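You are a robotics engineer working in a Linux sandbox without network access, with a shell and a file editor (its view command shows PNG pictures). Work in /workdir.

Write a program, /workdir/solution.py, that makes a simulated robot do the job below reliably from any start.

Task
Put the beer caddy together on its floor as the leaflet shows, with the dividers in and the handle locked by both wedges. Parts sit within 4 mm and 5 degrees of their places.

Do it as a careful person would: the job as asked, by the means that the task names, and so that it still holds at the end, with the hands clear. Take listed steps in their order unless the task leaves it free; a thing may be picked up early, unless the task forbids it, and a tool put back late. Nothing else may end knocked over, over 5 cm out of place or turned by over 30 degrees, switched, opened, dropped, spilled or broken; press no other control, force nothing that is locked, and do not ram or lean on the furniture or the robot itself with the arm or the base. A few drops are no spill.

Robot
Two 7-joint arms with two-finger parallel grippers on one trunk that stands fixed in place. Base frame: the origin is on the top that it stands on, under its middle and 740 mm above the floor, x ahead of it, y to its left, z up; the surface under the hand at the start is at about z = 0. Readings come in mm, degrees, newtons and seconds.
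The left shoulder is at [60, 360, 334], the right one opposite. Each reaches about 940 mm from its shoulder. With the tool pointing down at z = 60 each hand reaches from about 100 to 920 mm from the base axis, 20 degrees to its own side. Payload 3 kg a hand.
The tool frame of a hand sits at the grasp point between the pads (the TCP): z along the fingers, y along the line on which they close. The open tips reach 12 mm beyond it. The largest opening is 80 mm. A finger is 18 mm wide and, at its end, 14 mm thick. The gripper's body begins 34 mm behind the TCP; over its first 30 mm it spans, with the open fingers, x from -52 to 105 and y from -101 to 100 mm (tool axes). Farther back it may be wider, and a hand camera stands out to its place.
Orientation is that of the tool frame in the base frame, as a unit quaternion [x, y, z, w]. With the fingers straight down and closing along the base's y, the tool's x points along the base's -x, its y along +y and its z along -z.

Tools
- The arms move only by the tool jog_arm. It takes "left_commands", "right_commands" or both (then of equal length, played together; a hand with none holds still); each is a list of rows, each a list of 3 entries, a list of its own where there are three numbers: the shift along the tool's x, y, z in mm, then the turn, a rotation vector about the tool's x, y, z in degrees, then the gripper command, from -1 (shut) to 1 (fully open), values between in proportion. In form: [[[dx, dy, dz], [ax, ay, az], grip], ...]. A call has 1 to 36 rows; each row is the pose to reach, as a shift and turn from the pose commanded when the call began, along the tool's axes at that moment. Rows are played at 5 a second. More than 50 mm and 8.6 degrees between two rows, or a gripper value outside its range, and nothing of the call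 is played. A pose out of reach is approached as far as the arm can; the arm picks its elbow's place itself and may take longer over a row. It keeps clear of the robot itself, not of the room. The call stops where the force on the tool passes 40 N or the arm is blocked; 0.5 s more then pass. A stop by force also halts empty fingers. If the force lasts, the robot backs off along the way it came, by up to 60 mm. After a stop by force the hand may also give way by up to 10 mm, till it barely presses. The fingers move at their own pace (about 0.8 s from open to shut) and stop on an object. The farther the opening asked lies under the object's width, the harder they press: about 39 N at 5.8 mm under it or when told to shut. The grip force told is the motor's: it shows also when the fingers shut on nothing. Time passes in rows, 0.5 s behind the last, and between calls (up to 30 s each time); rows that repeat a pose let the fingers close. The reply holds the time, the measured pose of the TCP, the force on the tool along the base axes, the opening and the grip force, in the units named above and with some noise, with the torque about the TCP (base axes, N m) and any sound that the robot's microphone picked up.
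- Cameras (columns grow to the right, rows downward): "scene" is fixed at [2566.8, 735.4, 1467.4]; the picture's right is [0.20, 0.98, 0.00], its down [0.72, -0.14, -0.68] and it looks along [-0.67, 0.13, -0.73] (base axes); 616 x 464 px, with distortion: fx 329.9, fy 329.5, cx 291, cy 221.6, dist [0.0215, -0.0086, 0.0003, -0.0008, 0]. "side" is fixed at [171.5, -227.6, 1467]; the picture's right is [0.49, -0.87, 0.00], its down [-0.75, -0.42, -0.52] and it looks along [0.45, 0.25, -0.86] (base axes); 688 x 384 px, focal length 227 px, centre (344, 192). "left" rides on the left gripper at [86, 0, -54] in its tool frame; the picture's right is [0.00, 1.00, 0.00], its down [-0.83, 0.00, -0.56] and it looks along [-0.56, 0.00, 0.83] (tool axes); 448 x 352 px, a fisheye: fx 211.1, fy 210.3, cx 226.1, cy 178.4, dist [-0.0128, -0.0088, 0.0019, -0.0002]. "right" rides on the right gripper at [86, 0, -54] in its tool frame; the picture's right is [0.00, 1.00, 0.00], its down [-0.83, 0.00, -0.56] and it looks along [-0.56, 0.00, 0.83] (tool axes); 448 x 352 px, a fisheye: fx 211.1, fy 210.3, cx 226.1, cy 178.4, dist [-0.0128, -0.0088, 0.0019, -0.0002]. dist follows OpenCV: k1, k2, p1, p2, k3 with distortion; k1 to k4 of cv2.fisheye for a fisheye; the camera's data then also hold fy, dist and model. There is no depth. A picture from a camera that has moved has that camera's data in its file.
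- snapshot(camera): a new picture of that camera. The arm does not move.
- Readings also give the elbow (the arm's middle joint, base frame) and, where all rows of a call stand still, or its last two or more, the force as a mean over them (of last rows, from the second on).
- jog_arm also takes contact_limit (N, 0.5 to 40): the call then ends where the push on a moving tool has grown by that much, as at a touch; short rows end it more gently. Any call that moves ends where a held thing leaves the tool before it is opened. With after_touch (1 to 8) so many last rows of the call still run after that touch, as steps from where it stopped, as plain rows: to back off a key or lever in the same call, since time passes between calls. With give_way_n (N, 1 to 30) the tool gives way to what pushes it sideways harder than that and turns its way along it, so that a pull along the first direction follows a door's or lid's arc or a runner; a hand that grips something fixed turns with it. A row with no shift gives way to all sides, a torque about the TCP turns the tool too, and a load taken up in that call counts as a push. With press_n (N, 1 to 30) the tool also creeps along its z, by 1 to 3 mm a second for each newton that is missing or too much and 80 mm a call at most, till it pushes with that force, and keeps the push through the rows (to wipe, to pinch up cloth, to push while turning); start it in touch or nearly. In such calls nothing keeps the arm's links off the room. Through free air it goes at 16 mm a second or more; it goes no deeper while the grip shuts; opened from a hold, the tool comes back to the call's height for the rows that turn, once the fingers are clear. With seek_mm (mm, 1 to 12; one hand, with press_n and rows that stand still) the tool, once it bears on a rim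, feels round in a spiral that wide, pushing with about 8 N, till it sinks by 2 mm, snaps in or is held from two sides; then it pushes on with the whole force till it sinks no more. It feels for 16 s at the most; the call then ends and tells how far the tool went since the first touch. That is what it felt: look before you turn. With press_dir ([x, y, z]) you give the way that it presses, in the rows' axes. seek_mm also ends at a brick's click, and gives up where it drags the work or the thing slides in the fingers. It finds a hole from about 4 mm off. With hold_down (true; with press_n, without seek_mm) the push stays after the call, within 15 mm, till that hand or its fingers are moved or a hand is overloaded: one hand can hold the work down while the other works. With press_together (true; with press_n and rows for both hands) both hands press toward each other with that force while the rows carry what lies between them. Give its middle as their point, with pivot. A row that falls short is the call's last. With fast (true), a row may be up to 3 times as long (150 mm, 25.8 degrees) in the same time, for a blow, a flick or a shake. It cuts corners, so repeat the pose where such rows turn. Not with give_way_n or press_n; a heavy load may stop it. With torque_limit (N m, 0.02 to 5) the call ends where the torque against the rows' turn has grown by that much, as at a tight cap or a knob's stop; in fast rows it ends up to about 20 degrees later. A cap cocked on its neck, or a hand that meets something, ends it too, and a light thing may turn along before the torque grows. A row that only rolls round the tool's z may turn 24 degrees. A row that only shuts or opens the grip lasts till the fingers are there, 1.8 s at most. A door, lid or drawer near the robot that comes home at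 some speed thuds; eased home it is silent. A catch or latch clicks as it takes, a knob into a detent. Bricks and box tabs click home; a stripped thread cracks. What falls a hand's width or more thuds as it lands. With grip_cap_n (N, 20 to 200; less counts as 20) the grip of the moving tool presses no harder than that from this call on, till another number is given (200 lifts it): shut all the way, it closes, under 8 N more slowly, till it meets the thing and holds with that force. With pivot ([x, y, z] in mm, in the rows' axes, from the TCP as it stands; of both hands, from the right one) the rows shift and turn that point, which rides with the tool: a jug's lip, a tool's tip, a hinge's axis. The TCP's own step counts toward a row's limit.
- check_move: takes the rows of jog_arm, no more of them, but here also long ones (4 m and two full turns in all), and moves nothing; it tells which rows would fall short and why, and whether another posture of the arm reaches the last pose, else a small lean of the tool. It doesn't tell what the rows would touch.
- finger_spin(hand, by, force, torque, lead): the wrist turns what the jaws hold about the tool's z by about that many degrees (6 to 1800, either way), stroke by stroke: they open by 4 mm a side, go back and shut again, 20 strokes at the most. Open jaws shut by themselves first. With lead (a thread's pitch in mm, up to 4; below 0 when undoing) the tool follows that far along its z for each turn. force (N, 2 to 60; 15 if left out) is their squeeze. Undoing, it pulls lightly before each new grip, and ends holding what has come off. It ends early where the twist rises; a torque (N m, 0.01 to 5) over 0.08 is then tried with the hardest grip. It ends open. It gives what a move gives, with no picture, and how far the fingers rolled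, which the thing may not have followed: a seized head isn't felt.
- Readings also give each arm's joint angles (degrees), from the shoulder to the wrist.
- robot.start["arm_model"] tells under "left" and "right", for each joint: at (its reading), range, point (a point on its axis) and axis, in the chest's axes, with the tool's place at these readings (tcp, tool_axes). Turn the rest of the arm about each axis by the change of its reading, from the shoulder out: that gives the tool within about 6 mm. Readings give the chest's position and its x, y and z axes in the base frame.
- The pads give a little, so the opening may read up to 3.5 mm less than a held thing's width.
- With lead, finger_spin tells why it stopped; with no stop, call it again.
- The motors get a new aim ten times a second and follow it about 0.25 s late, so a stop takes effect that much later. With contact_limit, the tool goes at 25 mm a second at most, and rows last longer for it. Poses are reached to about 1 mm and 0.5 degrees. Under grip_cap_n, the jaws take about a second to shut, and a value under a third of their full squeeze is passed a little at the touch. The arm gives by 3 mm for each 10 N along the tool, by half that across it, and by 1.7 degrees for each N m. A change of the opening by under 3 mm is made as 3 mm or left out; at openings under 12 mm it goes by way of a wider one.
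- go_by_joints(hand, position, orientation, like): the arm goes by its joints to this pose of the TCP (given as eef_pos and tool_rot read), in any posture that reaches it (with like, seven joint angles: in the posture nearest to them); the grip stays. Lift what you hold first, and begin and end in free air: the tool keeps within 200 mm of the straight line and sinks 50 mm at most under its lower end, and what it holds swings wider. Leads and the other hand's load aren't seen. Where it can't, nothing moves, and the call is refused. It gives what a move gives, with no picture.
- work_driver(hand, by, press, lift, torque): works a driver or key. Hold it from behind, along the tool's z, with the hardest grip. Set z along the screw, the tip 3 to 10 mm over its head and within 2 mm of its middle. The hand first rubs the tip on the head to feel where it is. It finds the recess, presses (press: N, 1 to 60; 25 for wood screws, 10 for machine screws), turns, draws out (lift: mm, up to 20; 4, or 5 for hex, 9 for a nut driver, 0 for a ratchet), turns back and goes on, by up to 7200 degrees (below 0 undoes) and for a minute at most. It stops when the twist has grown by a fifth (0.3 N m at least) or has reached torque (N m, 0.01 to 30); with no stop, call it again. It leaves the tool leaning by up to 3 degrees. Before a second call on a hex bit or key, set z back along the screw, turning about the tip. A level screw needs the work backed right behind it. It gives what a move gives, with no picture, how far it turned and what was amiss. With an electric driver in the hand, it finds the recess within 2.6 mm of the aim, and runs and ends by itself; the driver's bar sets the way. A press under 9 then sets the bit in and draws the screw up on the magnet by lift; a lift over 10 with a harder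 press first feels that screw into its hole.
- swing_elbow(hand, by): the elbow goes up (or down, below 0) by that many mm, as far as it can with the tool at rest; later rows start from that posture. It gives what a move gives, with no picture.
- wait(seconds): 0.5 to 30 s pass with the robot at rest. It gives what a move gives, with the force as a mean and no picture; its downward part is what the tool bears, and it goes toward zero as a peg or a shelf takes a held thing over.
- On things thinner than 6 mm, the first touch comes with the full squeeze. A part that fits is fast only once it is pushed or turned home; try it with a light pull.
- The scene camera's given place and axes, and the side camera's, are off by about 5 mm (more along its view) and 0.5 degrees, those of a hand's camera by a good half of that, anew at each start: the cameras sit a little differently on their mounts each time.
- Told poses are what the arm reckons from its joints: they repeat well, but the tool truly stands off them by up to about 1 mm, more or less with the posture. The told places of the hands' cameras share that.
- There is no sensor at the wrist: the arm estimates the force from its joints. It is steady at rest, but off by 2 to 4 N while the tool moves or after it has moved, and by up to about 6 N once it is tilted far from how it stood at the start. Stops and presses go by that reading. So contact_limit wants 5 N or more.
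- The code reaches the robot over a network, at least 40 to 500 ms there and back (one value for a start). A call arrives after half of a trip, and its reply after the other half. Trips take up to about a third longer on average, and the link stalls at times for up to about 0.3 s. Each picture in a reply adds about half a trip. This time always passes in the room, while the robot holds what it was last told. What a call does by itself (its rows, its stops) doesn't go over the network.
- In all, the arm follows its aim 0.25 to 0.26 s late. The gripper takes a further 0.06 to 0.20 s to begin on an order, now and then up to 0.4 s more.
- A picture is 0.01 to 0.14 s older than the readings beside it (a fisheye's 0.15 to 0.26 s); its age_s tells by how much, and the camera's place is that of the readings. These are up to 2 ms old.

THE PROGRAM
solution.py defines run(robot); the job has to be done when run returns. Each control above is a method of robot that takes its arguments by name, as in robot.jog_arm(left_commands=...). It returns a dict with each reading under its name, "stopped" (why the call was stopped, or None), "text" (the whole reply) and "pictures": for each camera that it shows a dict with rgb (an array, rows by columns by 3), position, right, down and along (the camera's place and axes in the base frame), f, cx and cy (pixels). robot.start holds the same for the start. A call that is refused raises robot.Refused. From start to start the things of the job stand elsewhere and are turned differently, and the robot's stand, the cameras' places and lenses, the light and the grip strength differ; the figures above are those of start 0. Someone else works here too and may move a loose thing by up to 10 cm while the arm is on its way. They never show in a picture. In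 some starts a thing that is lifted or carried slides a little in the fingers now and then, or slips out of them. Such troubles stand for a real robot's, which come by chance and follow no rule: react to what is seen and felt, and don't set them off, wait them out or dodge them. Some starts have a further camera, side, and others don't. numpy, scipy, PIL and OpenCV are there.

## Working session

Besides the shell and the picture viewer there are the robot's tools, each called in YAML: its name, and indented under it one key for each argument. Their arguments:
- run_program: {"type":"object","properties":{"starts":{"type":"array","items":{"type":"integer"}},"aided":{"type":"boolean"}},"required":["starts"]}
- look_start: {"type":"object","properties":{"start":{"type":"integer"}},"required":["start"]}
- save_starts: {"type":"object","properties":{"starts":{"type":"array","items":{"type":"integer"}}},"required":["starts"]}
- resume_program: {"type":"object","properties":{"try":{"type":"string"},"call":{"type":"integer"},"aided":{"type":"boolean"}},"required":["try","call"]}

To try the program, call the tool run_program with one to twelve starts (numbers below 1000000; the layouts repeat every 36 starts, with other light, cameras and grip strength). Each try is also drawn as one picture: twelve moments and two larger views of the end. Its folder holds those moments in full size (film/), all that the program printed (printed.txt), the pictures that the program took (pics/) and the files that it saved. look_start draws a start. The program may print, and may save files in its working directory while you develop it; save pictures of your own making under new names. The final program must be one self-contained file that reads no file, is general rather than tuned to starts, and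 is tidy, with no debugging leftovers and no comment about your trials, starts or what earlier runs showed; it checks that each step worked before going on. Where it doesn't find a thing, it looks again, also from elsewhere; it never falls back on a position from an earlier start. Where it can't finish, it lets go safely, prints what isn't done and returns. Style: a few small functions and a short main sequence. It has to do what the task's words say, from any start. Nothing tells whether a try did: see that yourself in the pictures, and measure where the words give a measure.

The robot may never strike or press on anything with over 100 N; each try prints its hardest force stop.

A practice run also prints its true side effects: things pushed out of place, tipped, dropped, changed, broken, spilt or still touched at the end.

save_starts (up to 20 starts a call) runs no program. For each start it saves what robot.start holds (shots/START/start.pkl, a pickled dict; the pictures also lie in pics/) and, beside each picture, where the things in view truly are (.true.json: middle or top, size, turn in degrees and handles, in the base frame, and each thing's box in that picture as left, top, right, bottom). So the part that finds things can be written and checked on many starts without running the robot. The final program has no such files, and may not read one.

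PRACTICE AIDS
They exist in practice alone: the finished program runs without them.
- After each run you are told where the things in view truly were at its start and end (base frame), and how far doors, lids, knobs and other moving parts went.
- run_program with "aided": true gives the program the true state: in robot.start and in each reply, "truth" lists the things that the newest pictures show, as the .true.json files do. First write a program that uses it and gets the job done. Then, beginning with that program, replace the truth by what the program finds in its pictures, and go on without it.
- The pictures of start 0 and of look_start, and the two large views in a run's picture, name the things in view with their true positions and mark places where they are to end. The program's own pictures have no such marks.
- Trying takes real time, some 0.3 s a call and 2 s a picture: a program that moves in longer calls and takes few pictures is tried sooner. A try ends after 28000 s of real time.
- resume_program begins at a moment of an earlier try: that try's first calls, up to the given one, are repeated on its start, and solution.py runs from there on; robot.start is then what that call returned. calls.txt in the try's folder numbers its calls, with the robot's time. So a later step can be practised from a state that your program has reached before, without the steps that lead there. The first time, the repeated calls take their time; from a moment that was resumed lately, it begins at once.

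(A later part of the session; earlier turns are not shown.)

```bash
cd /workdir && cat src/d_arms.py src/e_plan.py
```

```text
# ---------------------------------------------------------------- arms

CAMERA_IN_TOOL = frame(86, 0, -54, ry=-34.2) @ frame(rz=90)
WIDE = 80
FAR = 50
MARGIN = 25
RIGHT_LIMIT = -535


def gaps(points, bodies, radii=0):
    """For each row of points or balls: its least distance from the bodies, up to FAR."""
    reach = FAR + np.max(radii)
    low, high, gap = points.min(1) - reach, points.max(1) + reach, np.full(len(points), float(FAR))
    for body in bodies:
        skin = body.skin
        near = ((low < skin.max(0)) & (high > skin.min(0))).all(1) & (gap > 0)
        gap[near] = np.minimum(gap[near], (body.distance(points[near]) - radii).min(1))
    return gap


def bounds(points, radii=0):
    """For each row of points or balls: its least distance from the table, the trunk and the limit on the right."""
    x, y, z = np.moveaxis(points, -1, 0)
    shoulders = np.maximum(np.hypot(x - 60, np.minimum(np.abs(y) - 290, 0)) - 65, z - 450) + 1000 * np.any(radii)
    return (np.min([z, np.hypot(x + z / 6, y) - 55, y - RIGHT_LIMIT, shoulders], 0) - radii).min(1)


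def clearance(points, centres, radii, bodies):
    """For rows of points and balls: the least distance from the bodies and the bounds."""
    return np.min([bounds(points), bounds(centres, radii), gaps(points, bodies), gaps(centres, bodies, radii)], 0)


@cache
def hand_skin(opening):
    return np.concatenate([body.skin for body in hand_bodies(np.eye(4), opening)])


class Arm:
    """One arm: its readings, what it holds, and its moves."""

    def __init__(self, robot, side, scene):
        self.robot, self.side, self.scene, self.other = robot, side, scene, None
        self.chain, self.mount = Chain(robot.start, side), Mount()
        self.opening, self.load, self.grip, self.failures = WIDE, None, None, 0
        self.read(robot.start)
        self.aim = self.tool

    def told(self, reply):
        return rigid(Rotation.from_quat(reply[f"{self.side}_tool_rot"]).as_matrix(), reply[f"{self.side}_eef_pos"])

    def read(self, reply):
        self.tool = self.told(reply)
        self.joints = np.array(reply[f"{self.side}_joint angles"])
        self.force = np.array(reply[f"{self.side}_contact_force"])
        self.width = reply[f"{self.side}_grip_width"]
        if self.load and self.width < 1:
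            self.load = None
            raise Trouble("the part slipped out of the fingers")
        if self.load:
            self.load.pose = self.tool @ self.grip

    def hold(self, part):
        """From now on the part rides with the hand, as it lies now."""
        self.load, self.grip = part, inv(self.tool) @ part.pose

    def varied(self, costs):
        """Costs, shuffled the more the more often the step has failed, so that it is tried in another way."""
        return costs + 1.5 * self.failures * np.random.default_rng(self.failures).random(len(costs))

    def settle(self):
        """Waits till the pictures show the arms at rest."""
        reply = self.robot.wait(seconds=0.5)
        self.read(reply)
        self.other.read(reply)

    def look(self):
        picture = self.robot.snapshot(camera=self.side)["pictures"][self.side]
        return View(picture, self.mount, [Body(WRIST, self.other.tool)] + hand_bodies(self.tool, self.width) + hand_bodies(self.other.tool, self.other.width))

    def jog(self, tools, **options):
        """Plays tool poses as rows; False if the robot stopped on the way."""
        for rows in np.array_split(tools, len(tools) // 20 + 1):
            commands = [[step[:3], step[3:], 2 * self.opening / WIDE - 1] for step in to_step(self.aim, rows).tolist()]
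            reply = self.robot.jog_arm(**{f"{self.side}_commands": commands}, **options)
            way = np.concatenate([between(a, b, 0.1, 0.1) for a, b in zip([self.aim, *rows], rows)])
            off = norm(way[:, :3, 3] - reply[f"{self.side}_eef_pos"])
            self.aim = way[off.argmin() if reply["stopped"] or off[-1] > 10 else -1]
            self.read(reply)
            if off[-1] > 10 and not reply["stopped"] or reply["stopped"] and (not options or off.min() > 3):
                self.aim = self.tool
            if reply["stopped"] or off[-1] > 10:
                return False
        return True

    def move(self, *tools, stride=20, **options):
        """Goes straight from pose to pose, so many mm a row."""
        return self.jog(np.concatenate([between(a, b, stride, min(stride, 7)) for a, b in zip([self.aim, *tools], tools)]), **options)

    def fingers(self, opening):
        self.opening = opening
        if opening:
            self.load = None
        self.move(self.aim)

    def swing(self, joints):
        """Goes to a posture, all joints in step; a way that bends far is done in halves."""
        way = np.linspace(self.joints, joints, 11)
        tools = self.chain.forward(way)[0]
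        places, short = tools[:, :3, 3], np.abs(joints - self.joints).max() < 12
        straight = norm(places - np.linspace(*places[::10], 11)).max() < 120 and places[:, 2].min() > places[::10, 2].min() - 30
        if (straight or short) and self.go_by_joints(tools[-1], joints):
            return
        if short:
            raise Trouble(f"the {self.side} arm may not go there")
        self.swing(way[5])
        self.swing(joints)

    def go_by_joints(self, tool, joints):
        """False if the robot refuses."""
        try:
            reply = self.robot.go_by_joints(hand=self.side, position=tool[:3, 3].tolist(), like=joints.tolist(),
                                            orientation=Rotation.from_matrix(tool[:3, :3]).as_quat().tolist())
        except self.robot.Refused:
            return False
        arrived = max(apart(tool, self.told(reply))) < 5
        self.aim = tool if arrived else self.told(reply)
        self.read(reply)
        if not arrived:
            raise Trouble(f"the {self.side} arm was stopped on its way")
        return True

    def extent(self, joints):
        """For rows of joint angles: points on the hand and its load, and the centres and radii of the arm's balls."""
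        skin = hand_skin(round(self.width))
        skin = np.r_[skin, placed(self.grip, self.load.shape.skin)] if self.load else skin
        return placed(self.chain.forward(joints)[0], skin), *self.chain.balls(joints)

    def elbow_room(self, joints, postures):
        """For rows of joint angles: the least distance from the other arm in any of its postures."""
        (points, centres, radii), (others, sizes) = self.extent(joints), self.other.chain.balls(postures)
        radii = radii - MARGIN * (norm(centres[0] - self.chain.shoulder) < 110)
        hands = [body for tool in self.other.chain.forward(postures)[0] for body in hand_bodies(tool, self.other.width)]
        return np.min([gaps(points, hands), gaps(centres, hands, radii),
                       (cdist(points[:, ::4].reshape(-1, 3), others.reshape(-1, 3)).reshape(len(joints), -1, len(sizes)) - sizes).min((1, 2)),
                       ((norm(centres[:, :, None, None] - others) - sizes).min((2, 3)) - radii).min(1)], 0)

    def room(self, joints, avoid=()):
        """For rows of joint angles: the free space round the arm; the other one counts as it stands and in these postures."""
        return np.minimum(clearance(*self.extent(joints), [body for body in self.scene if body is not self.load]),
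                          self.elbow_room(joints, np.array([self.other.joints, *avoid])))

    def route(self, goal, margin=MARGIN):
        """The quickest clear chain of postures that ends in the goal; empty if there is none."""
        ends = np.array([self.joints, goal])
        tight = self.room(ends)
        if tight[1] <= 0:
            return []

        def clear(a, b):
            way = np.linspace(a, b, int(np.abs(a - b) @ SWEEP / 20) + 2)
            wanted = np.minimum(tight - 0.2 * np.abs(tight) - 2 + np.abs(way[:, None] - ends) @ SWEEP / 60, margin).min(1)
            return (self.room(way[::5]) >= wanted[::5]).all() and (self.room(way) >= wanted).all()

        if clear(*ends):
            return ends[1:]
        nodes = self.stations(ends)
        nodes = np.r_[ends, nodes[self.room(nodes) > margin]]
        times, checked = np.abs(nodes[:, None] - nodes).max(2) + 30, set()
        for _ in range(300):
            before, path = dijkstra(times, indices=1, return_predecessors=True)[1], [0]
            while before[path[-1]] >= 0:
                path.append(before[path[-1]])
            legs = [leg for leg in zip(path, path[1:]) if leg not in checked]
            if not path[1:]:
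                break
            if not legs:
                return nodes[path[1:]]
            checked.add(legs[0])
            if not clear(*nodes[list(legs[0])]):
                times[legs[0]] = times[legs[0][::-1]] = 0
        return self.route(goal, 10) if margin > 10 else []

    def stations(self, ends):
        """Postures round the way between two: with the hand higher up, drawn back or anyhow."""
        way = np.linspace(*ends, 5).repeat(7, 0)
        tools = self.chain.forward(way)[0]
        back, near, up = np.tile([(120, 0, 0), (0, 0, 70), (0, 0, 160), (0, 0, 300), (0, 100, 100), (150, 80, 150), (0, 220, 200)], (5, 1)).T
        tools[:, :3, 3] += near[:, None] * unit((self.chain.shoulder - tools[:, :3, 3]) * (1, 1, 0))
        found = self.chain.solve(frame(z=up) @ tools @ frame(z=-back), way)[0]
        found = np.r_[found, np.random.default_rng(0).normal(found.repeat(2, 0), 15)]
        return found[self.chain.spare(found).min(1) > 4]

    def go(self, goal):
        """Goes to a posture; False if there is no clear way."""
        route = self.route(goal)
        for joints in route:
            self.swing(joints)
        return len(route) > 0

    def travel(self, goal, then=()):
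        """Goes to a posture; the other arm first makes way if it is near that one or those that are to follow."""
        postures = np.array([goal, *then])
        crowded = self.elbow_room(np.r_[postures, np.linspace(self.joints, goal, 6)[1:]], self.other.joints[None]).min() < MARGIN
        if crowded or not self.go(goal):
            self.other.make_way(postures)
            if not self.go(goal):
                raise Trouble(f"there is no clear way for the {self.side} arm")

    def reach(self, postures, costs=0, avoid=()):
        """Goes to the best of the postures that leaves room, also for those postures of the other arm; False if there is none."""
        costs = costs + self.chain.strain(postures) + np.abs(postures - self.joints).max(1, initial=0) / 300
        failed = []
        for goal in postures[np.argsort(self.varied(costs))]:
            if all(np.abs(goal - other).max() > 30 for other in failed) and self.room(goal[None], avoid)[0] > MARGIN:
                if self.go(goal):
                    return True
                failed.append(goal)
        return False

    def park(self, avoid=()):
        return self.reach(combinations((0, 20), [-40], [0], (105, 85), [0], [60], (self.joints[6], -45)).T, avoid=avoid)

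    def make_way(self, avoid=()):
        """Parks if the hand is empty; the other arm goes first if it shuts this one in."""
        if not self.load and not self.park(avoid):
            self.other.park()
            self.park(avoid)

    def face(self, pose, target, distance, sides, slant, lowest=0, avoid=()):
        """Turns the camera on a target in the pose's axes, as nearly as it can from one of those sides and that slant from the vertical."""
        scale, side, lean = combinations((0.85, 1, 1.2, 1.5), np.min(sides) + np.arange(0, 360, 20), range(-30, 16, 15))
        turn = np.abs((side[:, None] - sides + 180) % 360 - 180).min(1)
        tools = pose @ frame(*target, rx=180, rz=side) @ frame(ry=-slant - lean) @ frame(z=-distance * scale, rz=90)
        hidden = np.any([body.hides(pose[:3] @ (*target, 1), tools[:, :3, 3], -1) for body in self.scene], 0)
        tools = tools @ inv(CAMERA_IN_TOOL)
        high = placed(tools, hand_skin(WIDE))[..., 2].min(1) > lowest
        index, postures = self.chain.postures(tools[high])
        return self.reach(postures, ((4 * np.log(scale)) ** 2 + (turn / 30) ** 2 + (lean / 14) ** 2 + 12 * hidden)[high][index], avoid)


# ---------------------------------------------------------------- grasps

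def grasps(places, tilts, rolls=(0,), turn=0):
    """Tool poses on a part and their costs, from places (x, z, cost) and tilts in and out of the part's plane."""
    rows = [(*place, *rest) for place, *rest in product(places, tilts, rolls, (0, 180))]
    x, z, cost, tilt, roll, side = np.array(rows).T
    poses = frame(x, 0, z, rx=roll, rz=turn) @ frame(ry=tilt) @ frame(rx=180, rz=side)
    return poses, cost + (tilt / 40) ** 2 + np.abs(roll) / 3


def both(*values):
    return [sign * value for value in values for sign in ((1, -1) if value else (1,))]


GRASPS = {
    PANEL: grasps([(8, 128, 0)], both(0, 10, 20, 30, 38)),
    SLAT: grasps([(x, 6, abs(x) / 60) for x in both(0, 29)] + [(x, 12, 1) for x in both(96)],
                 both(0, 8, 16, 25, 35, 45), both(0, 8, 16)),
    LONG: grasps([(x, z, abs(x) / 60 + z / 8 - 4) for x in both(0, 18, 52, 85) for z in (38, 43)], both(0, 8, 16, 25)),
    SHORT: grasps([(x, 36, 0) for x in both(55)], both(0, 10, 20, 28, 34, 40), both(0, 6, 12, 18, 23, 28, 33)),
    HANDLE: grasps([(x, z, z / 4 + abs(x) / 100) for x in both(20, 129) for z in (6, 10)], both(0, 15, 25, 35, 45)),
    WEDGE: grasps([(0, 26, 0)], both(0, 4, 8, 12, 16, 19, 22, 26), turn=90),
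}
PRESSES = {
    PANEL: grasps([(2, 155, 0)], both(0, 10)),
    SLAT: grasps([(0, 27, 0)], both(0, 10, 16)),
    LONG: grasps([(0, 61, 0)], both(0, 10)),
    SHORT: grasps([(x, 58, abs(x) / 10) for x in both(0, 12)], both(0, 10), both(0, 8, 16), turn=90),
    WEDGE: grasps([(1, 45, 0)], both(0, 10), both(0, 8), turn=90),
}
MIDDLE = grasps([(x, 6, 0) for x in both(20)], both(0, 15))
WIDTH = {PANEL: 12, SLAT: 9, LONG: 5, SHORT: 5, HANDLE: 20, WEDGE: 21}
GAPE = {PANEL: 50, SLAT: 22, LONG: 24, SHORT: 34, HANDLE: 28, WEDGE: 34}
BACK = frame(z=-60)
LIFT = frame(z=50)
Hold = namedtuple("Hold", "cost arm part pose grasp joints")


def square(grasps):
    return np.abs(grasps[:, :3, 1]).max(1) > 0.9999


def squared(grasp):
    """The grasp once the pads have turned the part flat between them."""
    closing = grasp[:3, 1]
    return rigid(Rotation.align_vectors([np.round(closing)], [closing])[0].as_matrix() @ grasp[:3, :3], grasp[:3, 3])


def way_back(stops):
    """The axis of the goal that points to where the part comes from."""
    return np.round(unit(stops[0, :3, 3]))


def holds(arm, part, pose, stops=None, choice=None, shut=False):
    """The grasps, best first, with which the arm can lift the part from the pose, or bring it there by way of the stops."""
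    poses, costs = choice or GRASPS[part.shape]
    if stops is None:
        tools = np.stack([pose @ poses @ BACK, pose @ poses, LIFT @ pose @ poses], 1)
    else:
        tools = pose @ stops[0] @ from_step(np.outer((0, 0.5, 1), to_step(stops[0], stops[-1]))) @ poses[:, None]
        behind = poses[:, :3, 3] @ way_back(stops) > (part.shape.skin @ way_back(stops)).max() - 20
        costs = np.where(behind & (square(poses) | bool(choice)), costs, np.inf)
    skin = hand_skin(0 if shut else GAPE[part.shape])
    bodies = [body for body in arm.scene if body is not part]
    points = placed(tools[:, 1 if stops is None else 2], skin)
    free = np.isfinite(costs) & (np.min([gaps(placed(poses, skin), [Body(part.shape, np.eye(4))]), gaps(points, bodies), bounds(points)], 0) > 0.5)
    index, joints = arm.chain.postures(tools[free, 0], (0, -20, 20, -45, 45))
    index, chain = np.flatnonzero(free)[index], joints[:, None]
    for k in (1, 2):
        joints, solved = arm.chain.solve(tools[index, k], chain[:, -1])
        index, chain = index[solved], np.concatenate([chain, joints[:, None]], 1)[solved]
    room = clearance(placed(tools[index].reshape(-1, 4, 4), skin[skin[:, 2] < -20]), *arm.chain.balls(chain.reshape(-1, 7)), bodies)
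    room = room.reshape(-1, 3).min(1)
    costs = arm.varied(costs)[index] + arm.chain.strain(chain.reshape(-1, 7)).reshape(-1, 3).max(1) + 12 / room.clip(0.1)
    best = {}
    for k in np.argsort(costs):
        if room[k] > 2:
            best.setdefault(index[k], Hold(costs[k], arm, part, pose, poses[index[k]], chain[k]))
    return list(best.values())


def as_held(arm):
    """The grasps that equal the one with which the arm holds its load."""
    twins = arm.load.shape.twins
    return twins @ inv(arm.grip), np.zeros(len(twins))


def side_by_side(shape, grasp, others, margin=8):
    """Which of the other grasps leave room beside a hand that holds the part with the first one."""
    hand = hand_bodies(grasp, GAPE[shape]) + [Body(WRIST, grasp)]
    return gaps(placed(others, np.r_[hand_skin(GAPE[shape]), WRIST.skin]), hand) > margin


def next_grasps(arm, grasp, puts):
    """What the other hand is to grip next, None for nothing, so that this grasp leads to one of the puts; cheapest first."""
    found = []
    for put in puts[:16]:
        shape = put.part.shape
        wanted = shape.twins @ put.grasp
        if put.arm is not arm:
            found += [(put.cost + 2, other) for other in wanted[side_by_side(shape, grasp, wanted)]]
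        elif (np.add(*apart(grasp, wanted)) < 3).any():
            found.append((put.cost, None))
    for put in [] if found else puts[:3]:
        poses, costs = GRASPS[shape]
        poses = (shape.twins[:, None] @ poses[square(poses)]).reshape(-1, 4, 4)
        poses = thinned(poses, 60)
        poses = poses[side_by_side(shape, grasp, poses)]
        for wanted in shape.twins @ put.grasp:
            found += [(put.cost + 6, other) for other in poses[side_by_side(shape, wanted, poses)]]
    return sorted(found, key=lambda choice: choice[0])


def meetings(giver, grasp, centre):
    """Postures of both arms, the best first, in which the other hand can go for the giver's load with that grasp."""
    taker = giver.other
    toward = np.sign(taker.chain.shoulder[1] - giver.chain.shoulder[1])
    heading, dip, spin = combinations((-50, -25, 0, 25), (0, 20, 40, 60), range(0, 360, 45))
    parts = frame(rz=toward * (90 + heading)) @ frame(ry=90 + dip) @ frame(rz=spin) @ giver.grip
    parts[:, :3, 3] = centre
    givers, first = giver.chain.postures(parts @ inv(giver.grip))
    takers, second = taker.chain.postures(parts @ grasp)
    backed, solved = taker.chain.solve(parts[takers] @ grasp @ BACK, second)
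    bodies = [body for body in giver.scene if body is not giver.load]
    solved &= clearance(*taker.extent(backed), bodies) > MARGIN
    costs = giver.chain.strain(first)[:, None] + taker.chain.strain(second) + taker.chain.strain(backed)
    pairs = np.argwhere((givers[:, None] == takers) & solved & (clearance(*giver.extent(first), bodies) > MARGIN)[:, None])
    for i, j in sorted(pairs, key=lambda pair: costs[tuple(pair)]):
        if taker.elbow_room(second[[j]], first[[i]])[0] > 8:
            yield first[i], backed[j]
```

```bash
cd /workdir && cat src/f_job.py
```

```text
# ---------------------------------------------------------------- the leaflet's steps

# goals: the part's pose on the caddy's floor, or equal ones; stops: the poses on its way in, seen from the goal;
# watch: target, distance, sides and slant for the other hand's camera, in the goal's axes.
Step = namedtuple("Step", "name shape goals stops watch")
LAY_READY = Step("handle", HANDLE, frame(-45, 182, rz=(0, 180)), frame(z=(50, 0.5)), ((0, 0, 30), 300, (-90, 90), 55))
STEPS = [
    *(Step("end panel", PANEL, [frame(108 * end, 0, 134, rz=90 * end)], frame(z=(55, 20, 9, -0.5)),
           ((0, 8, -84), 240, 90 - 45 * end, 50)) for end in (1, -1)),
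    *(Step("slat", SLAT, [frame(0, 71.5 * side, z, rz=90 - 90 * side)], frame(z=(245 - z, 192 - z, 155 - z, 138 - z, -0.5)),
           ((0, 0, 120 - z), 280, (-90, 90), 58)) for z in (28, 66, 104) for side in (-1, 1)),
    Step("long divider", LONG, frame(0, 0, 51, rz=(0, 180)),
         frame((0, 0, 0, 2, 0), (70, 0, 0, 0, 0), (255, 130, 14, 5.5, -0.5), ry=(0, 0, 2.5, 2.5, 0)), ((0, 0, 70), 280, (-90, 90), 45)),
    *(Step("short divider", SHORT, [frame(34 * end, 0, 54, rz=90 * end)], frame(z=(150, 120, 92, 75, 34)),
           ((0, 0, 86), 280, (0, 180), 50)) for end in (1, -1)),
    Step("handle", HANDLE, [frame(0, 0, 243.2)], frame((-268, -260, -236, -48, -24, 0), 0, (40, 0, 0, 0, 0, 0)), ((-114, 0, 0), 200, 300, 65)),
    *(Step("wedge", WEDGE, [frame(124.8 * end, 0, 252.4, rz=90 - 90 * end)], frame((4, 3, 3, 1.5), 0, (79, 36, 25, 14)),
           ((0, 0, 9), 190, (-40, 40), 65)) for end in (-1, 1)),
]
KIT = {LEAFLET: 1, PANEL: 2, HANDLE: 1, SLAT: 6, LONG: 1, SHORT: 2, WEDGE: 2}
FROM_ABOVE = {"left": [((200, -40, 60), 430, 125, 35), ((-220, -40, 60), 450, 80, 35), ((-200, 0, 60), 430, 10, 25)],
              "right": [((-250, 0, 60), 420, 60, 15), ((220, -30, 60), 430, 200, 30), ((320, 0, 40), 390, 150, 22)]}
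FROM_NEAR = {"left": [((x, -30, 0), 250, side, 30) for x, side in ((-60, 20), (0, 90), (60, 160))],
             "right": [((x, -30, 0), 250, side, 30) for x, side in ((0, 270), (60, 180), (-40, 90))]}
MOUNT_ERROR = (4, 4, 6, 0.6, 0.6, 0.6)
ARM_ERROR = (0.5, 0.5, 0.5, 0.1, 0.1, 0.1)
NUDGES = 0.5 * np.array([(0, 0, 0), (0, 0, 0), (0, 1, 0), (0, -1, 0), (1, 0, 1), (-1, 0, -1), (0, 2, 0), (0, -2, 0), (2, 0, 2), (-2, 0, -2)])
FAR_HOLE = ((102, 0, 0), 200, 240, 65)
HANDLE_END = ((135, 0, 12), 190, (-55, 55), 55)
FOOT = frame(z=-127)
SWAY = 9


def stances(shape):
    if shape is LEAFLET:
        return [frame(z=138, rx=30.2)]
    return [frame(z=shape.high[2] + (0 if shape in (FLOOR, HANDLE) else 3))]


def short_of(part, pose, way):
    """How far any point of the part is still back from a pose, on the way by which it comes in."""
    return ((placed(inv(pose) @ part.pose, part.shape.skin) - part.shape.skin) @ way).max()


def best(holds_found):
    return sorted(holds_found, key=lambda hold: hold.cost)


class Job:
    """The two arms, and what they know of the table."""

    def __init__(self, robot):
        self.scene, self.built, self.homes, self.floor, self.source = [], [], {}, None, None
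        self.left, self.right = self.arms = [Arm(robot, side, self.scene) for side in ("left", "right")]
        self.left.other, self.right.other = self.right, self.left

    def look(self, *arms):
        arms[0].settle()
        return [arm.look() for arm in arms]

    def find_floor(self):
        for arm in self.arms:
            arm.move(frame(z=max(450 - arm.aim[2, 3], 0)) @ arm.aim, stride=40)
        views = self.look(*self.arms)
        found = Search(views, (550, -50), (330, 450)).find(FLOOR, stances(FLOOR), [], 1)
        if not found:
            raise Trouble("the caddy's floor is not in sight")
        self.floor = found[0]
        self.floor.pose = self.floor.pose @ frame(rz=0 if self.floor.pose[0, 0] > 0 else 180)
        self.scene[:] = self.built[:] = [self.floor]
        return views

    def calibrate(self, views):
        """Fits the cameras' mounts together with the parts."""
        bodies = [body for body in self.scene if body.shape is not LEAFLET]
        loose = {arm.mount: MOUNT_ERROR for arm in self.arms} | {body: resting(body.shape) for body in bodies}
        self.floor.pose = frame(*self.floor.place[:2], rz=to_step(np.eye(4), self.floor.pose)[5]) @ stances(FLOOR)[0]
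        loose[self.floor] = (8, 8, 0.1, 0.02, 0.02, 2)
        fit(views, bodies, self.scene, loose, (5, 4, 3, 2, 1.5))
        fit(views, bodies, self.scene, loose | {view: ARM_ERROR for view in views}, (1.5, 1, 1))

    def lacking(self, shape):
        return KIT[shape] - sum(body.shape is shape for body in self.scene)

    def search(self, views, shapes):
        """Adds to the scene what it still lacks of these shapes."""
        search = Search(views, self.floor.place + (10, -45, 0), (400, 260))
        for shape in filter(self.lacking, shapes):
            self.scene += search.find(shape, stances(shape), self.scene, self.lacking(shape))

    def tour(self, sights, lowest):
        """Pictures of points that are given in the axes of the caddy's floor, taken from above that height."""
        views = []
        for arm in self.arms:
            for sight in sights[arm.side]:
                if arm.face(self.floor.pose, *sight, lowest):
                    views += self.look(arm)
            arm.park()
        return views

    def survey(self):
        views = self.find_floor()
        self.right.park()
        for sights, lowest, shapes in ((FROM_ABOVE, 330, (LEAFLET, PANEL)), (FROM_NEAR, 130, KIT)):
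            views += self.tour(sights, lowest)
            self.calibrate(views)
            self.search(views, shapes)
        self.calibrate(views)

    def look_again(self):
        """Forgets the loose things that are no longer where they were, and searches for what is lacking."""
        views = self.tour(FROM_ABOVE, 330)
        fit(views, self.built, self.scene, {view: ARM_ERROR for view in views}, (1.5, 1))
        for body in [body for body in self.scene if body not in self.built]:
            if support(body, views, self.scene) < 0.7:
                fit(views, [body], self.scene, {body: (2, 2, 0.3, 0.1, 0.1, 1)}, (2, 1))
                print('again', body.place, round(support(body, views, self.scene), 2))
            if support(body, views, self.scene) < (0.42 if body.shape in DARK else 0.68):
                self.scene.remove(body)
        self.search(views, KIT)
        if any(map(self.lacking, KIT)):
            self.search(views + self.tour(FROM_NEAR, 130), KIT)

    def puts(self, step, part, arms, choice=None):
        """The holds with which the arms can put the part in."""
        return best(hold for arm in arms for goal in self.floor.pose @ step.goals for hold in holds(arm, part, goal, step.stops, choice))

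    def choose(self, step):
        """The best hold for picking up a part for the step."""
        parts = [body for body in self.scene if body.shape is step.shape and body not in self.built]
        if not parts:
            raise Trouble(f"no {step.name} is in sight")
        puts, plans = self.puts(step, parts[0], self.arms), []
        for pick in best(hold for part in parts for arm in self.arms for hold in holds(arm, part, part.pose)):
            if not puts or plans and pick.cost + puts[0].cost > plans[0].cost:
                break
            costs = [cost for cost, _ in next_grasps(pick.arm, squared(pick.grasp), puts)]
            plans = best(plans + [pick._replace(cost=pick.cost + min(costs, default=np.inf))])
        if not plans or plans[0].cost == np.inf:
            raise Trouble(f"no {step.name} can be gripped")
        return plans[0]

    def pick(self, hold):
        arm, part, swing = hold.arm, hold.part, 100 / hold.part.shape.high[0]
        arm.travel(hold.joints[0], hold.joints)
        y, yaw = combinations(range(-9, 10), swing * np.arange(-4, 4.1, 0.8))
        views, others = self.look(arm), set(self.scene) - {part}
        seen = best_match(part.shape, part.pose @ frame(y=y, rz=yaw), views, others, (swing / 3, 1, 0.3, 0.5, 0.1, swing), [FLIP], 0.4)
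        if not seen:
            raise Trouble("the part is no longer where it was seen")
        print('pick', arm.side, part.place, 'moved', to_step(part.pose, seen.pose))
        grasp = FLIP @ hold.grasp if apart(part.pose, seen.pose)[1] > 90 else hold.grasp
        self.source = part.pose = seen.pose
        self.grab(arm, part, grasp)
        arm.move(LIFT @ arm.aim, stride=6)
        arm.grip = inv(squared(grasp))
        return arm

    def grab(self, arm, part, grasp):
        arm.opening = GAPE[part.shape]
        arm.move(part.pose @ grasp @ BACK)
        if arm.move(part.pose @ grasp, contact_limit=10):
            arm.fingers(0)
            print('width', arm.width, 'force', arm.force)
            if 1 < arm.width < WIDTH[part.shape] + 14:
                return arm.hold(part)
        self.let_go(arm, part)
        raise Trouble("the fingers missed the part")

    def let_go(self, arm, part, *way):
        arm.fingers(GAPE[part.shape])
        arm.move(*way or [arm.aim @ BACK])
        arm.fingers(WIDE)

    def watch(self, arm):
        """Pictures from both hands, squared with the caddy; notes how its end panels lean and where its handle lies."""
        views = self.look(arm, arm.other)
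        loose = {view: ARM_ERROR for view in views}
        for body, home in self.homes.items():
            if body.shape is PANEL:
                settle_on(body, home @ FOOT @ frame(rx=both(*np.arange(0, 4.1, 0.4))) @ inv(FOOT), views, self.scene)
                settle_on(body, body.pose @ FOOT @ frame(rx=both(0, 0.14)) @ inv(FOOT), views, self.scene)
            if body.shape is HANDLE:
                loose[body] = (1, 0.3, 0.1, 0.05, 0.05, 0.1)
        fit(views, self.built, self.scene, loose, (3, 2, 1.5, 1))
        return views

    def measure(self, arm):
        """Finds out from both cameras how the load lies in the hand; the pads hold it flat."""
        part, views, grasp = arm.load, self.watch(arm), squared(inv(arm.grip))
        expected = part.pose
        part.pose, play = arm.tool @ inv(grasp), (1, 1, 1, *0.05 + np.abs(grasp[:3, 1]))
        fit(views, [part], self.scene, {part: play}, (4, 3, 2, 1.5, 1))
        share = support(part, views, self.scene)
        if share < 0.7:
            x, z, turn = combinations(*[range(-18 - 6 * arm.failures, 19 + 6 * arm.failures, 3)] * 3)
            others = set(self.scene) - {part}
            slid = best_match(part.shape, arm.tool @ frame(x, 0, z, ry=turn) @ inv(grasp), views, others, play, [FLIP] * (part.shape is WEDGE))
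            if slid and support(slid, views, others) > share + 0.12:
                part.pose = slid.pose
            elif share < 0.36:
                raise Trouble("the part in the hand is not to be made out")
        fit(views, self.built + [part], self.scene, {part: play} | {view: ARM_ERROR for view in views}, (1, 1))
        print('in hand', round(share, 2), to_step(expected, part.pose))
        arm.hold(part)

    def hand_over(self, giver, step):
        taker, part = giver.other, giver.load
        choices = next_grasps(giver, inv(giver.grip), self.puts(step, part, self.arms))
        centre = self.floor.place + (-60, 70, 430)
        for grasp, *postures in ((grasp, *pair) for _, grasp in choices if grasp is not None for pair in meetings(giver, grasp, centre)):
            giver.travel(postures[0])
            taker.travel(postures[1])
            self.measure(giver)
            if not side_by_side(part.shape, inv(giver.grip), grasp[None], 2)[0]:
                return giver
            self.grab(taker, part, grasp)
            self.let_go(giver, part)
            giver.park()
            return taker
        raise Trouble("the part cannot be handed over")

    def carry(self, arm, step):
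        """Brings the load to the start of its way in, with a grip that suits; gives that hold."""
        for _ in range(5):
            puts = self.puts(step, arm.load, [arm], as_held(arm))
            if not puts:
                arm = self.hand_over(arm, step)
                continue
            arm.grip = inv(puts[0].grasp)
            arm.travel(puts[0].joints[0], puts[0].joints)
            arm.other.face(puts[0].pose, *step.watch, avoid=puts[0].joints)
            self.measure(arm)
            if max(apart(puts[0].grasp, inv(arm.grip))) < 5:
                return puts[0]
        raise Trouble("no grip on the part lets it go in")

    def sways(self):
        """How far the end panels lean along the caddy, at the height of the handle."""
        return [(panel.pose - home)[:3] @ (0, 0, 109.5, 1) @ self.floor.pose[:3, 0]
                for panel, home in self.homes.items() if panel.shape is PANEL]

    def seat(self, put):
        """The part's goal; that of a wedge moves with the panel and the handle beside it."""
        if put.part.shape is not WEDGE:
            return put.pose
        panel, handle = (to_step(put.pose, body.pose @ inv(home) @ put.pose) for body, home in self.homes.items()
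                         if body.shape is not WEDGE and body.distance(put.pose[:3, 3]) < 40)
        return put.pose @ frame((panel[0] + handle[0]) / 2, handle[1])

    def advance(self, put, before, stop, way):
        """Takes the load from one stop to the next; where it catches, it is drawn back and aimed a little aside."""
        arm, part = put.arm, put.part
        for nudge in frame(*(NUDGES * (1 - np.abs(way))).T):
            line = self.seat(put) @ nudge
            arm.move(line @ before @ inv(arm.grip), stride=3)
            start = arm.aim
            free = arm.move(line @ stop @ inv(arm.grip), stride=max(2, apart(before, stop)[0] / 10), contact_limit=8)
            pressed = arm.force
            self.measure(arm)
            lag = short_of(part, self.seat(put) @ stop, way)
            print('stop', stop[:3, 3], 'nudge', nudge[:3, 3], free, pressed, 'lag', lag.round(1), 'sway', np.array(self.sways()), 'off', to_step(self.seat(put) @ stop, part.pose))
            if lag < 3.2 and np.abs(self.sways()).max(initial=0) < 14:
                return
            arm.move(start, stride=5)
        raise Trouble("the part does not go in")

    def insert(self, put, step):
        """Takes the load along the step's stops and lets go; if it does not go in, it is taken out again."""
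        arm, part, back = put.arm, put.part, [put.arm.aim]
        try:
            for before, stop in zip(step.stops, step.stops[1:]):
                if part.shape is HANDLE and apart(before, stop)[0] > 100:
                    arm.other.face(put.pose, *FAR_HOLE, avoid=put.joints)
                self.advance(put, before, stop, way_back(step.stops))
                back.insert(0, arm.aim)
        except Trouble:
            if arm.load:
                arm.move(*back, stride=5)
                raise
        if part.shape is HANDLE:
            arm.move(self.along(max(self.sways(), key=abs, default=0)) @ arm.aim, arm.aim, stride=2, contact_limit=8)
        self.let_go(arm, part, *[] if part.shape is HANDLE else back[-2:])

    def along(self, shift):
        """A shift along the caddy."""
        return frame(*shift * self.floor.pose[:3, 0])

    def check(self, put, way):
        """How far short of its place a part has come to rest."""
        part, views, goal = put.part, self.watch(put.arm), self.seat(put)
        settle_on(part, goal @ frame(*np.outer(way, np.arange(max(short_of(part, goal, way), 0) + 3))), views, self.scene)
        fit(views, [part], self.scene, {part: (1,) * 6}, (1.5, 1, 1))
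        print('placed', to_step(goal, part.pose), round(support(part, views, self.scene), 2), np.array(self.sways()))
        return short_of(part, goal, way) if support(part, views, self.scene) > 0.36 else np.inf

    def press(self, put):
        """Pushes a part down with the tips of the shut fingers; True if they feel it at its place."""
        arm, part, goal = put.arm, put.part, self.seat(put)
        found = holds(arm, part, goal, frame(z=(70, 0)), PRESSES[part.shape], shut=True)
        if not found:
            raise Trouble("there is no room to push the part home")
        arm.fingers(0)
        arm.travel(found[0].joints[0], found[0].joints)
        start, home = arm.aim, goal @ found[0].grasp
        arm.move(frame(z=-10) @ home, stride=3, contact_limit=12)
        depth = home[2, 3] - arm.tool[2, 3]
        print('pressed', arm.force, depth.round(1))
        arm.move(start)
        arm.fingers(WIDE)
        return abs(depth) < 3

    def place(self, step):
        arm = next((arm for arm in self.arms if arm.load), None) or self.pick(self.choose(step))
        put = self.carry(arm, step)
        self.insert(put, step)
        if step.shape is not HANDLE and (self.check(put, way_back(step.stops)) > 3 or step.shape is WEDGE) and not self.press(put):
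            raise Trouble("the part is not at its place")
        if step is not LAY_READY:
            self.homes[put.part], put.part.pose = put.pose, self.seat(put)
            self.built.append(put.part)

    def centre_handle(self):
        """Looks at the handle from its ends, and slides it to the middle in such a way that it draws the end panels upright."""
        handle = next(body for body in self.built if body.shape is HANDLE)
        home = self.homes[handle]
        for _ in range(4):
            for arm, end in zip(self.arms, (home @ FLIP, home)):
                arm.face(end, *HANDLE_END)
            views = self.watch(self.left)
            settle_on(handle, home @ frame(x=both(*np.arange(0, 24, 0.7))), views, self.scene)
            off = to_step(home, handle.pose)[0]
            print('centre', off.round(1), np.array(self.sways()))
            if abs(off) < 2 and np.abs(self.sways()).max() < 3:
                return
            hold = best(hold for arm in self.arms for hold in holds(arm, handle, handle.pose, choice=MIDDLE))[0]
            hold.arm.travel(hold.joints[0], hold.joints)
            self.grab(hold.arm, handle, hold.grasp)
            hold.arm.load, middle = None, self.along(-off) @ hold.arm.aim
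            hold.arm.move(*(self.along(shift) @ middle for shift in (-SWAY, SWAY, 0)), stride=2, contact_limit=10)
            print('slid', hold.arm.force, apart(middle, hold.arm.aim)[0].round(1))
            hold.arm.move(middle, stride=2)
            self.let_go(hold.arm, handle)
            handle.pose = home
        raise Trouble("the handle does not stay in the middle")

    def retry(self, action, *details):
        """Does the action; after a trouble it clears the empty hands away, looks again and tries anew."""
        for failures in range(5):
            self.left.failures = self.right.failures = failures
            try:
                if failures:
                    self.withdraw()
                    if self.floor and not (self.left.load or self.right.load):
                        self.look_again()
                return action(*details)
            except Trouble as trouble:
                print('TROUBLE', trouble)
                last = trouble
        raise last

    def withdraw(self):
        for arm in [arm for arm in self.arms if not arm.load]:
            arm.fingers(max(arm.opening, 25))
            arm.make_way()
            arm.fingers(WIDE)

    def set_down(self):
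        """Puts a part that is still in a hand back where it came from, or else down where it is."""
        for arm in [arm for arm in self.arms if arm.load]:
            part = arm.load
            with suppress(Trouble):
                for hold in holds(arm, part, self.source, frame(z=(60, 0)), as_held(arm))[:1]:
                    arm.travel(hold.joints[0], hold.joints)
            with suppress(Trouble):
                arm.move(frame(z=-part.skin[:, 2].min()) @ arm.aim, contact_limit=6)
            self.let_go(arm, part)

    def mount(self, step):
        self.retry(self.place, step)
        if step is not LAY_READY and step.shape in (HANDLE, WEDGE):
            self.retry(self.centre_handle)
```

```bash
cd /workdir && cat src/g_main.py src/x_dev.py; cat dg.py; cat p.sh; cat f2.sh
```

```text
def run(robot):
    job, to_do = Job(robot), list(STEPS)
    try:
        job.retry(job.survey)
        job.mount(LAY_READY)
        while to_do:
            job.mount(to_do[0])
            to_do.pop(0)
    except (Trouble, robot.Refused) as trouble:
        print(f"Stopped because {trouble}. Not done: {', '.join(step.name for step in to_do)}.")
    for action in (job.set_down, job.withdraw):
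        with suppress(Trouble, robot.Refused):
            action()


import pickle, time, traceback, os
np.set_printoptions(suppress=True, precision=1, linewidth=200, floatmode='fixed')
SHAPES = dict(FLOOR=FLOOR, LEAFLET=LEAFLET, PANEL=PANEL, SLAT=SLAT, LONG=LONG, SHORT=SHORT, HANDLE=HANDLE, WEDGE=WEDGE)
NAME = {v: k for k, v in SHAPES.items()}
def state(job):
    return dict(scene=[(NAME[b.shape], b.pose, b in job.built) for b in job.scene], homes={job.scene.index(b): p for b, p in job.homes.items()},
        arms={a.side: dict(mount=a.mount.pose, aim=a.aim, tool=a.tool, width=a.width, joints=a.joints, opening=a.opening, grip=a.grip, load=job.scene.index(a.load) if a.load in job.scene else None) for a in job.arms})
def restore(job, st):
    for n, p, built in st['scene']:
        b = Body(SHAPES[n], np.array(p)); job.scene.append(b)
        if built: job.built.append(b)
        if n == 'FLOOR': job.floor = b
    job.homes.update({job.scene[k]: p for k, p in st['homes'].items()})
    for a in job.arms:
        d = st['arms'][a.side]; a.mount.pose = np.array(d['mount']); a.opening = d['opening']; a.aim = np.array(d['aim'])
        if d['load'] is not None: a.load = job.scene[d['load']]; a.grip = np.array(d['grip'])
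class Spy:
    def __init__(s, robot): s.robot = robot; s.start = robot.start; s.Refused = robot.Refused; s.log = []; s.job = None
    def __getattr__(s, name):
        def call(**kw):
            e = dict(name=name, kw=kw, state=state(s.job), where=[f.name for f in traceback.extract_stack()[-6:-1]]); s.log.append(e)
            try: r = getattr(s.robot, name)(**kw)
            except s.Refused as x: print('REFUSED', name, x); e['refused'] = str(x); raise
            e['reply'] = r; s.clock = r.get('clock', getattr(s, '__dict__').get('clock'))
            extra = [l for l in r['text'].split('\n') if l and not l.startswith(('left', 'right', 'chest', 'clock', 'hardest', 'stops so'))] if name != 'snapshot' else []
            if extra: print('  #%d' % len(s.log), ' '.join(extra)[:230])
            return r
        return call
_run, _init, _mount, _survey = run, Job.__init__, Job.mount, Job.survey
def run(robot):
    spy = Spy(robot); marks = {}
    def init(job, r):
        _init(job, r); spy.job = job
    def mount(job, step):
        k = next((k for k, s in enumerate(STEPS) if s is step), -1)
        if k in SKIP.get(round(robot.start['left_eef_pos'][0]), ()) or k >= LAST or RESUME and k < FIRST: return
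        if k < 0: print('\nFOUND', [(NAME[b.shape], *b.place.round(1).tolist()) for b in job.scene])
        print(f'== step {k} {step.name} call {len(spy.log)} clock {spy.__dict__.get("clock")} cpu {time.process_time():.0f}'); marks[k] = (sum('reply' in e for e in spy.log), state(job))
        _mount(job, step)
    Job.__init__, Job.mount = init, mount
    if RESUME: Job.survey = lambda job: restore(job, pickle.loads(RESUME))
    try: _run(spy)
    except Exception: print('CRASH', traceback.format_exc()[-900:])
    pickle.dump(dict(log=spy.log, marks=marks), open('log.pkl', 'wb'))
    print('cpu', round(time.process_time()), '\n' + '-' * 2048)
SKIP = {}
import sys,glob,re
for d in sorted(glob.glob('/workdir/runs/'+sys.argv[1])):
    out=[]; 
    for l in open(d+'/printed.txt'):
        if m:=re.match(r'== step (\S+) .*call (\d+)',l): out.append(f'[{m[1]}@{m[2]}]')
        elif 'TROUBLE' in l or 'CRASH' in l or 'Stopped b' in l: out.append('!!'+l.split('TROUBLE')[-1].strip()[:40])
        elif l.startswith('REFUSED'): out.append('R')
        elif m:=re.match(r'\s+#(\d+) (.*)',l): out.append('#'+m[1]+('t' if 'force on the tool changed' in l and 'heard' not in l else ' '+m[2][:70]))
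        elif m:=re.search(r'lag (\S+) sway \[(.*?)\]',l):
            if float(m[1])>=3.2 or max([abs(float(x)) for x in m[2].split()]+[0])>=8: out.append(f'lag{m[1]}'+(f'sw{[round(float(x)) for x in m[2].split()]}' if max([abs(float(x)) for x in m[2].split()]+[0])>=8 else ''))
        elif m:=re.search(r'in hand (\S+) \[(.*?)\]',l):
            v=[float(x) for x in m[2].split()]
            if max(map(abs,v))>4 or float(m[1])<.42: out.append(f'hand{m[1]}{[round(x) for x in v]}'.replace(' ',''))
        elif m:=re.search(r'placed \[(.*?)\] (\S+)',l):
            v=[float(x) for x in m[1].split()]
            if max(map(abs,v))>2.5 or float(m[2])<.45: out.append(f'placed{m[2]}{[round(x) for x in v]}'.replace(' ',''))
        elif l.startswith(('pressed','centre','slid')): out.append(re.sub(' +',' ',l.strip()))
    print(d.split('/')[-1],re.sub(r'(\[\S+@\d+\] )+(?=\[\S+@)','',' '.join(out)).replace('R R','RR').replace('R R','RR'))
#!/bin/bash
# p.sh RUN FROMSTEP [lines]
sed -n "/== step $2 /,\$p" runs/$1/printed.txt | grep -v "^again" | sed 's/the force on the tool changed by as much as was asked.*/touch/; s/; the commanded pose.*//' | cut -c1-190 | head -${3:-30}
#!/bin/bash
(timeout 560 python t_fake.py $1 > tmp/fa.txt 2>&1 &  timeout 560 python t_fake.py $2 > tmp/fb.txt 2>&1; wait); cat tmp/fa.txt tmp/fb.txt | sed 's/\.\([] ]\)/\1/g; s/  */ /g' | cut -c1-200
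```

```bash
cd /workdir && ls runs | tail -20; ls runs/017_start12 runs/017_start12/film; cat lg.py ed.py build.py t_v.py t_z.py t_l.py; cat t_fake.py
```

```text
013_start2
013_start3
013_start4
014_start0
014_start1
014_start2
014_start3
015_start2
015_start3
015_start4
015_start5
016_start6
016_start7
016_start8
016_start9
017_start10
017_start11
017_start12
017_start14
017_start15
runs/017_start12:
calls.txt
film
film.png
log.pkl
pics
printed.txt
solution.py

runs/017_start12/film:
00_0s.png
01_44s.png
02_67s.png
03_141s.png
04_205s.png
05_278s.png
06_389s.png
07_496s.png
08_691s.png
09_948s.png
10_1055s.png
11_1185s.png
from dev import *
SHAPES = dict(FLOOR=FLOOR, LEAFLET=LEAFLET, PANEL=PANEL, SLAT=SLAT, LONG=LONG, SHORT=SHORT, HANDLE=HANDLE, WEDGE=WEDGE)
class Log:
    def __init__(s,run):
        s.dir=glob.glob(f'/workdir/runs/{run}')[0]; d=pickle.load(open(s.dir+'/log.pkl','rb')); s.log=d['log']; s.marks=d['marks']
    def scene(s,n):
        st=s.log[n-1]['state']; B=[Body(SHAPES[a],p) for a,p,_ in st['scene']]
        return B,[b for b,x in zip(B,st['scene']) if x[2]],{k:B[a['load']] for k,a in st['arms'].items() if a['load'] is not None}
    def view(s,n,M=None):
        e=s.log[n-1]; k=e['kw']['camera']; A=e['state']['arms']
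        m=M[k] if M else Mount()
        if not M: m.pose=A[k]['mount']
        v=View(e['reply']['pictures'][k],m,[b for a in A.values() for b in hand_bodies(a['tool'],a['width'])]+[Body(WRIST,a['tool']) for j,a in A.items() if j!=k]); v.side=k; v.n=n; v.tool=A[k]['tool']; return v
    def snaps(s,a=1,b=10**6): return [n for n,e in enumerate(s.log,1) if e['name']=='snapshot' and a<=n<=b]
    def show(s,a,b):
        for n in range(a,min(b,len(s.log))+1):
            e=s.log[n-1]; r=e.get('reply',{}); kw=e['kw']
            if e['name']=='snapshot': print(n,'snap',kw['camera']); continue
            k=kw.get('hand') or ('left' if 'left_commands' in kw else 'right')
            if not r: print(n,e['name'],'REFUSED',np.round(kw.get('like',0))); continue
            print(n,'/'.join(e['where'][-3:]),k[0],r['clock'],np.round(r[k+'_eef_pos'],1),'q',np.round(r[k+'_joint angles']).astype(int),'F',np.array(r[k+'_contact_force']),'w',r[k+'_grip_width'],r[k+'_finger_force'],(r['stopped'] or '')[:40])
if __name__=='__main__':
    Log(sys.argv[1]).show(int(sys.argv[2]),int(sys.argv[3]))
def high(run):
    from tr import truth
    L=Log(run); M={'left':Mount(),'right':Mount()}; V=[L.view(n,M) for n in L.snaps()[:8]]
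    return V,M,true_bodies(truth(int(run.split('start')[1])%36))
def sub(f,a,b):
    f='/workdir/src/'+{'a':'a_geometry','b':'b_kinematics','c':'c_vision','d':'d_arms','e':'e_plan','f':'f_job','x':'x_dev'}.get(f,f)+'.py'
    s=open(f).read(); assert s.count(a)==1,(f,a,s.count(a)); open(f,'w').write(s.replace(a,b))
import sys,glob,pickle
first,last=int(sys.argv[1]),int(sys.argv[2]); res=None
if len(sys.argv)>3:
    m=pickle.load(open(f'runs/{sys.argv[3]}/log.pkl','rb'))['marks'][first]; res=pickle.dumps(m[1]); print('resume at own call',m[0])
s=''.join(open(f).read() for f in sorted(glob.glob('src/[a-w]_*.py')))+open('src/x_dev.py').read()+f'FIRST,LAST,RESUME={first},{last},{res!r}\n'
compile(s,'solution.py','exec'); open('solution.py','w').write(s)
from lg import *
ims=[]
for spec in sys.argv[2:]:
    run,ns=spec.split(':'); L=Log(run)
    for n in map(int,ns.split(',')):
        for m in L.snaps(1,n)[-2:]:
            v=L.view(m); B,built,loads=L.scene(m); print(run,m,v.side)
            ims.append(overlay(v,list(loads.values())+built,B,k=2)[:640])
mont(ims,'tmp/m.png',float(sys.argv[1]),2)
# t_z.py SHAPE K SIZE RUN:n,n  -> zoomed raw + overlay around the nearest/held body
from lg import *
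ims=[]; sh=SHAPES[sys.argv[1]]; k=int(sys.argv[2]); S=int(sys.argv[3])
for spec in sys.argv[4:]:
    run,ns=spec.split(':'); L=Log(run)
    for n in map(int,ns.split(',')):
        v=L.view(n); m=next(j for j in range(n,len(L.log)+1) if L.log[j-1]['name']!='snapshot' or j==len(L.log)); B,built,loads=L.scene(m)
        b=min((b for b in B if b.shape is sh),key=lambda b:(b not in loads.values(),norm(b.place-v.tool[:3,3])))
        c=v.project(b.place).astype(int).clip(S,(448-S,352-S)); crop=(c[0]-S,c[1]-S,c[0]+S,c[1]+S)
        ims+=[overlay(v,[],B,k,crop),overlay(v,[b]+built,B,k,crop)]; print(n,round(support(b,[v],B),2),len(v.edges(b,B)))
mont(ims,'tmp/m.png',1,4)
from lg import *
L=Log(sys.argv[1]); a,b=int(sys.argv[2]),int(sys.argv[3])
print(' '.join(f"{n}{L.log[n-1]['kw']['camera'][0]}:{L.log[n-1]['where'][0 if len(sys.argv)>4 else 1]}" for n in L.snaps(a,b)))
from fake import *
import dev,traceback,os
def desc(h):
    g=h.grasp; back=-g[:3,2]
    return f'{h.arm.side[0]} c{h.cost:.1f} u{g[0,3]:.0f} lean{np.degrees(np.arcsin(h.pose[:2,:3]@back)).round()} cam{(h.pose[:2,:3]@g[:3,0]).round()}'
dev.Arm.look=dev.Arm.settle=lambda s:None; dev.Job.check=lambda *a:0; dev.settle_on=lambda b,p,*a:setattr(b,'pose',p[0]); _pr=Job.press; Job.press=lambda s,p:_pr(s,p) or True; dev.fit=lambda *a,**k:None; dev.support=lambda *a:1; dev.best_match=lambda sh,p,*a:Body(sh,p[len(p)//2]); dev.Job.look_again=lambda s:None; dev.Job.measure=lambda *a,**k:None; dev.print=lambda *a,**k:print(*a) if a[0]=='TROUBLE' else None
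Job.retry=lambda s,a,*d:a(*d)
_p,_i=Job.pick,Job.insert
def pick(s,h): print('   pick',h.part.place[:2],desc(h),end=' | '); return _p(s,h)
def ins(s,h,st): print('put',desc(h),end=' | '); return _i(s,h,st)
Job.pick,Job.insert=pick,ins
_f=Arm.face
def face(s,pose,target,*a,**k):
    _f(s,pose,target,*a,**k); d=(s.tool@CAMERA_IN_TOOL)[:3,3]-pose[:3]@(*target,1); print(f'eye {norm(d):.0f} az{np.degrees(np.arctan2(d[1],d[0])):.0f} sl{np.degrees(np.arccos(unit(d)[2])):.0f}',end=' | ')
Arm.face=face
_r=Arm.route
def route(s,g,m=25):
    r=_r(s,g,m)
    if not len(r) and m==25: print('noroute',end=' ')
    if 0: Q=np.array([s.joints,g]); print('\n   noroute',s.side,s.room(Q),Q.round().tolist(),s.chain.forward(Q)[0][:,:3,3].round().tolist())
    return r
Arm.route=route
_t=Arm.travel
def trav(s,g,*a):
    try: _t(s,g,*a)
    except Trouble:
        Q=np.array([s.joints,g]); print('\n   room',s.room(Q),len(s.stations(Q)),Q.round(),s.chain.forward(Q)[0][:,:3,3].round(),'other',s.other.tool[:3,3].round()); raise
Arm.travel=trav
for n in map(int,sys.argv[1:]):
    R=Fake(n); J=Job(R); J.scene+=true_bodies(truth(n)); J.floor=[b for b in J.scene if b.shape is FLOOR][0]; J.built.append(J.floor)
    if not any(b.shape is LEAFLET for b in J.scene): J.scene.append(Body(LEAFLET,frame(598,J.floor.place[1]-247,138,rx=30.2)))
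    print('=====',n)
    for a in J.arms: a.move(frame(z=max(450-a.aim[2,3],0))@a.aim,stride=40)
    J.right.park(); J.left.park()
    for k,st in [(-1,LAY_READY)]+list(enumerate(STEPS)):
        if 'NOSLAT' in os.environ and st.shape is SLAT:
            p=next(b for b in J.scene if b.shape is SLAT and b not in J.built); p.pose=J.floor.pose@st.goals[0]; J.built.append(p); continue
        t0=time.time(); print(k,st.name,end='')
        try: J.mount(st)
        except Trouble as e:
            print('\n   TROUBLE',e,[f.name for f in traceback.extract_tb(e.__traceback__)][2:])
            p=next((a.load for a in J.arms if a.load),None) or next((b for b in J.scene if b.shape is st.shape and b not in J.built and len(J.built)<k+2),None)
            for a in J.arms: a.load=None; a.ahead=[]
            if p and k>=0: J.homes[p]=p.pose=J.floor.pose@st.goals[0]; J.built.append(p)
            for a in J.arms: a.read(R.put(a.side,a.chain.postures(frame(380,a.chain.shoulder[1],470,rx=180,rz=180)[None])[1][0])); a.aim=a.tool; a.fingers(80)
        print(f'{time.time()-t0:.0f}s robot {R.t:.0f}',flush=True)
```

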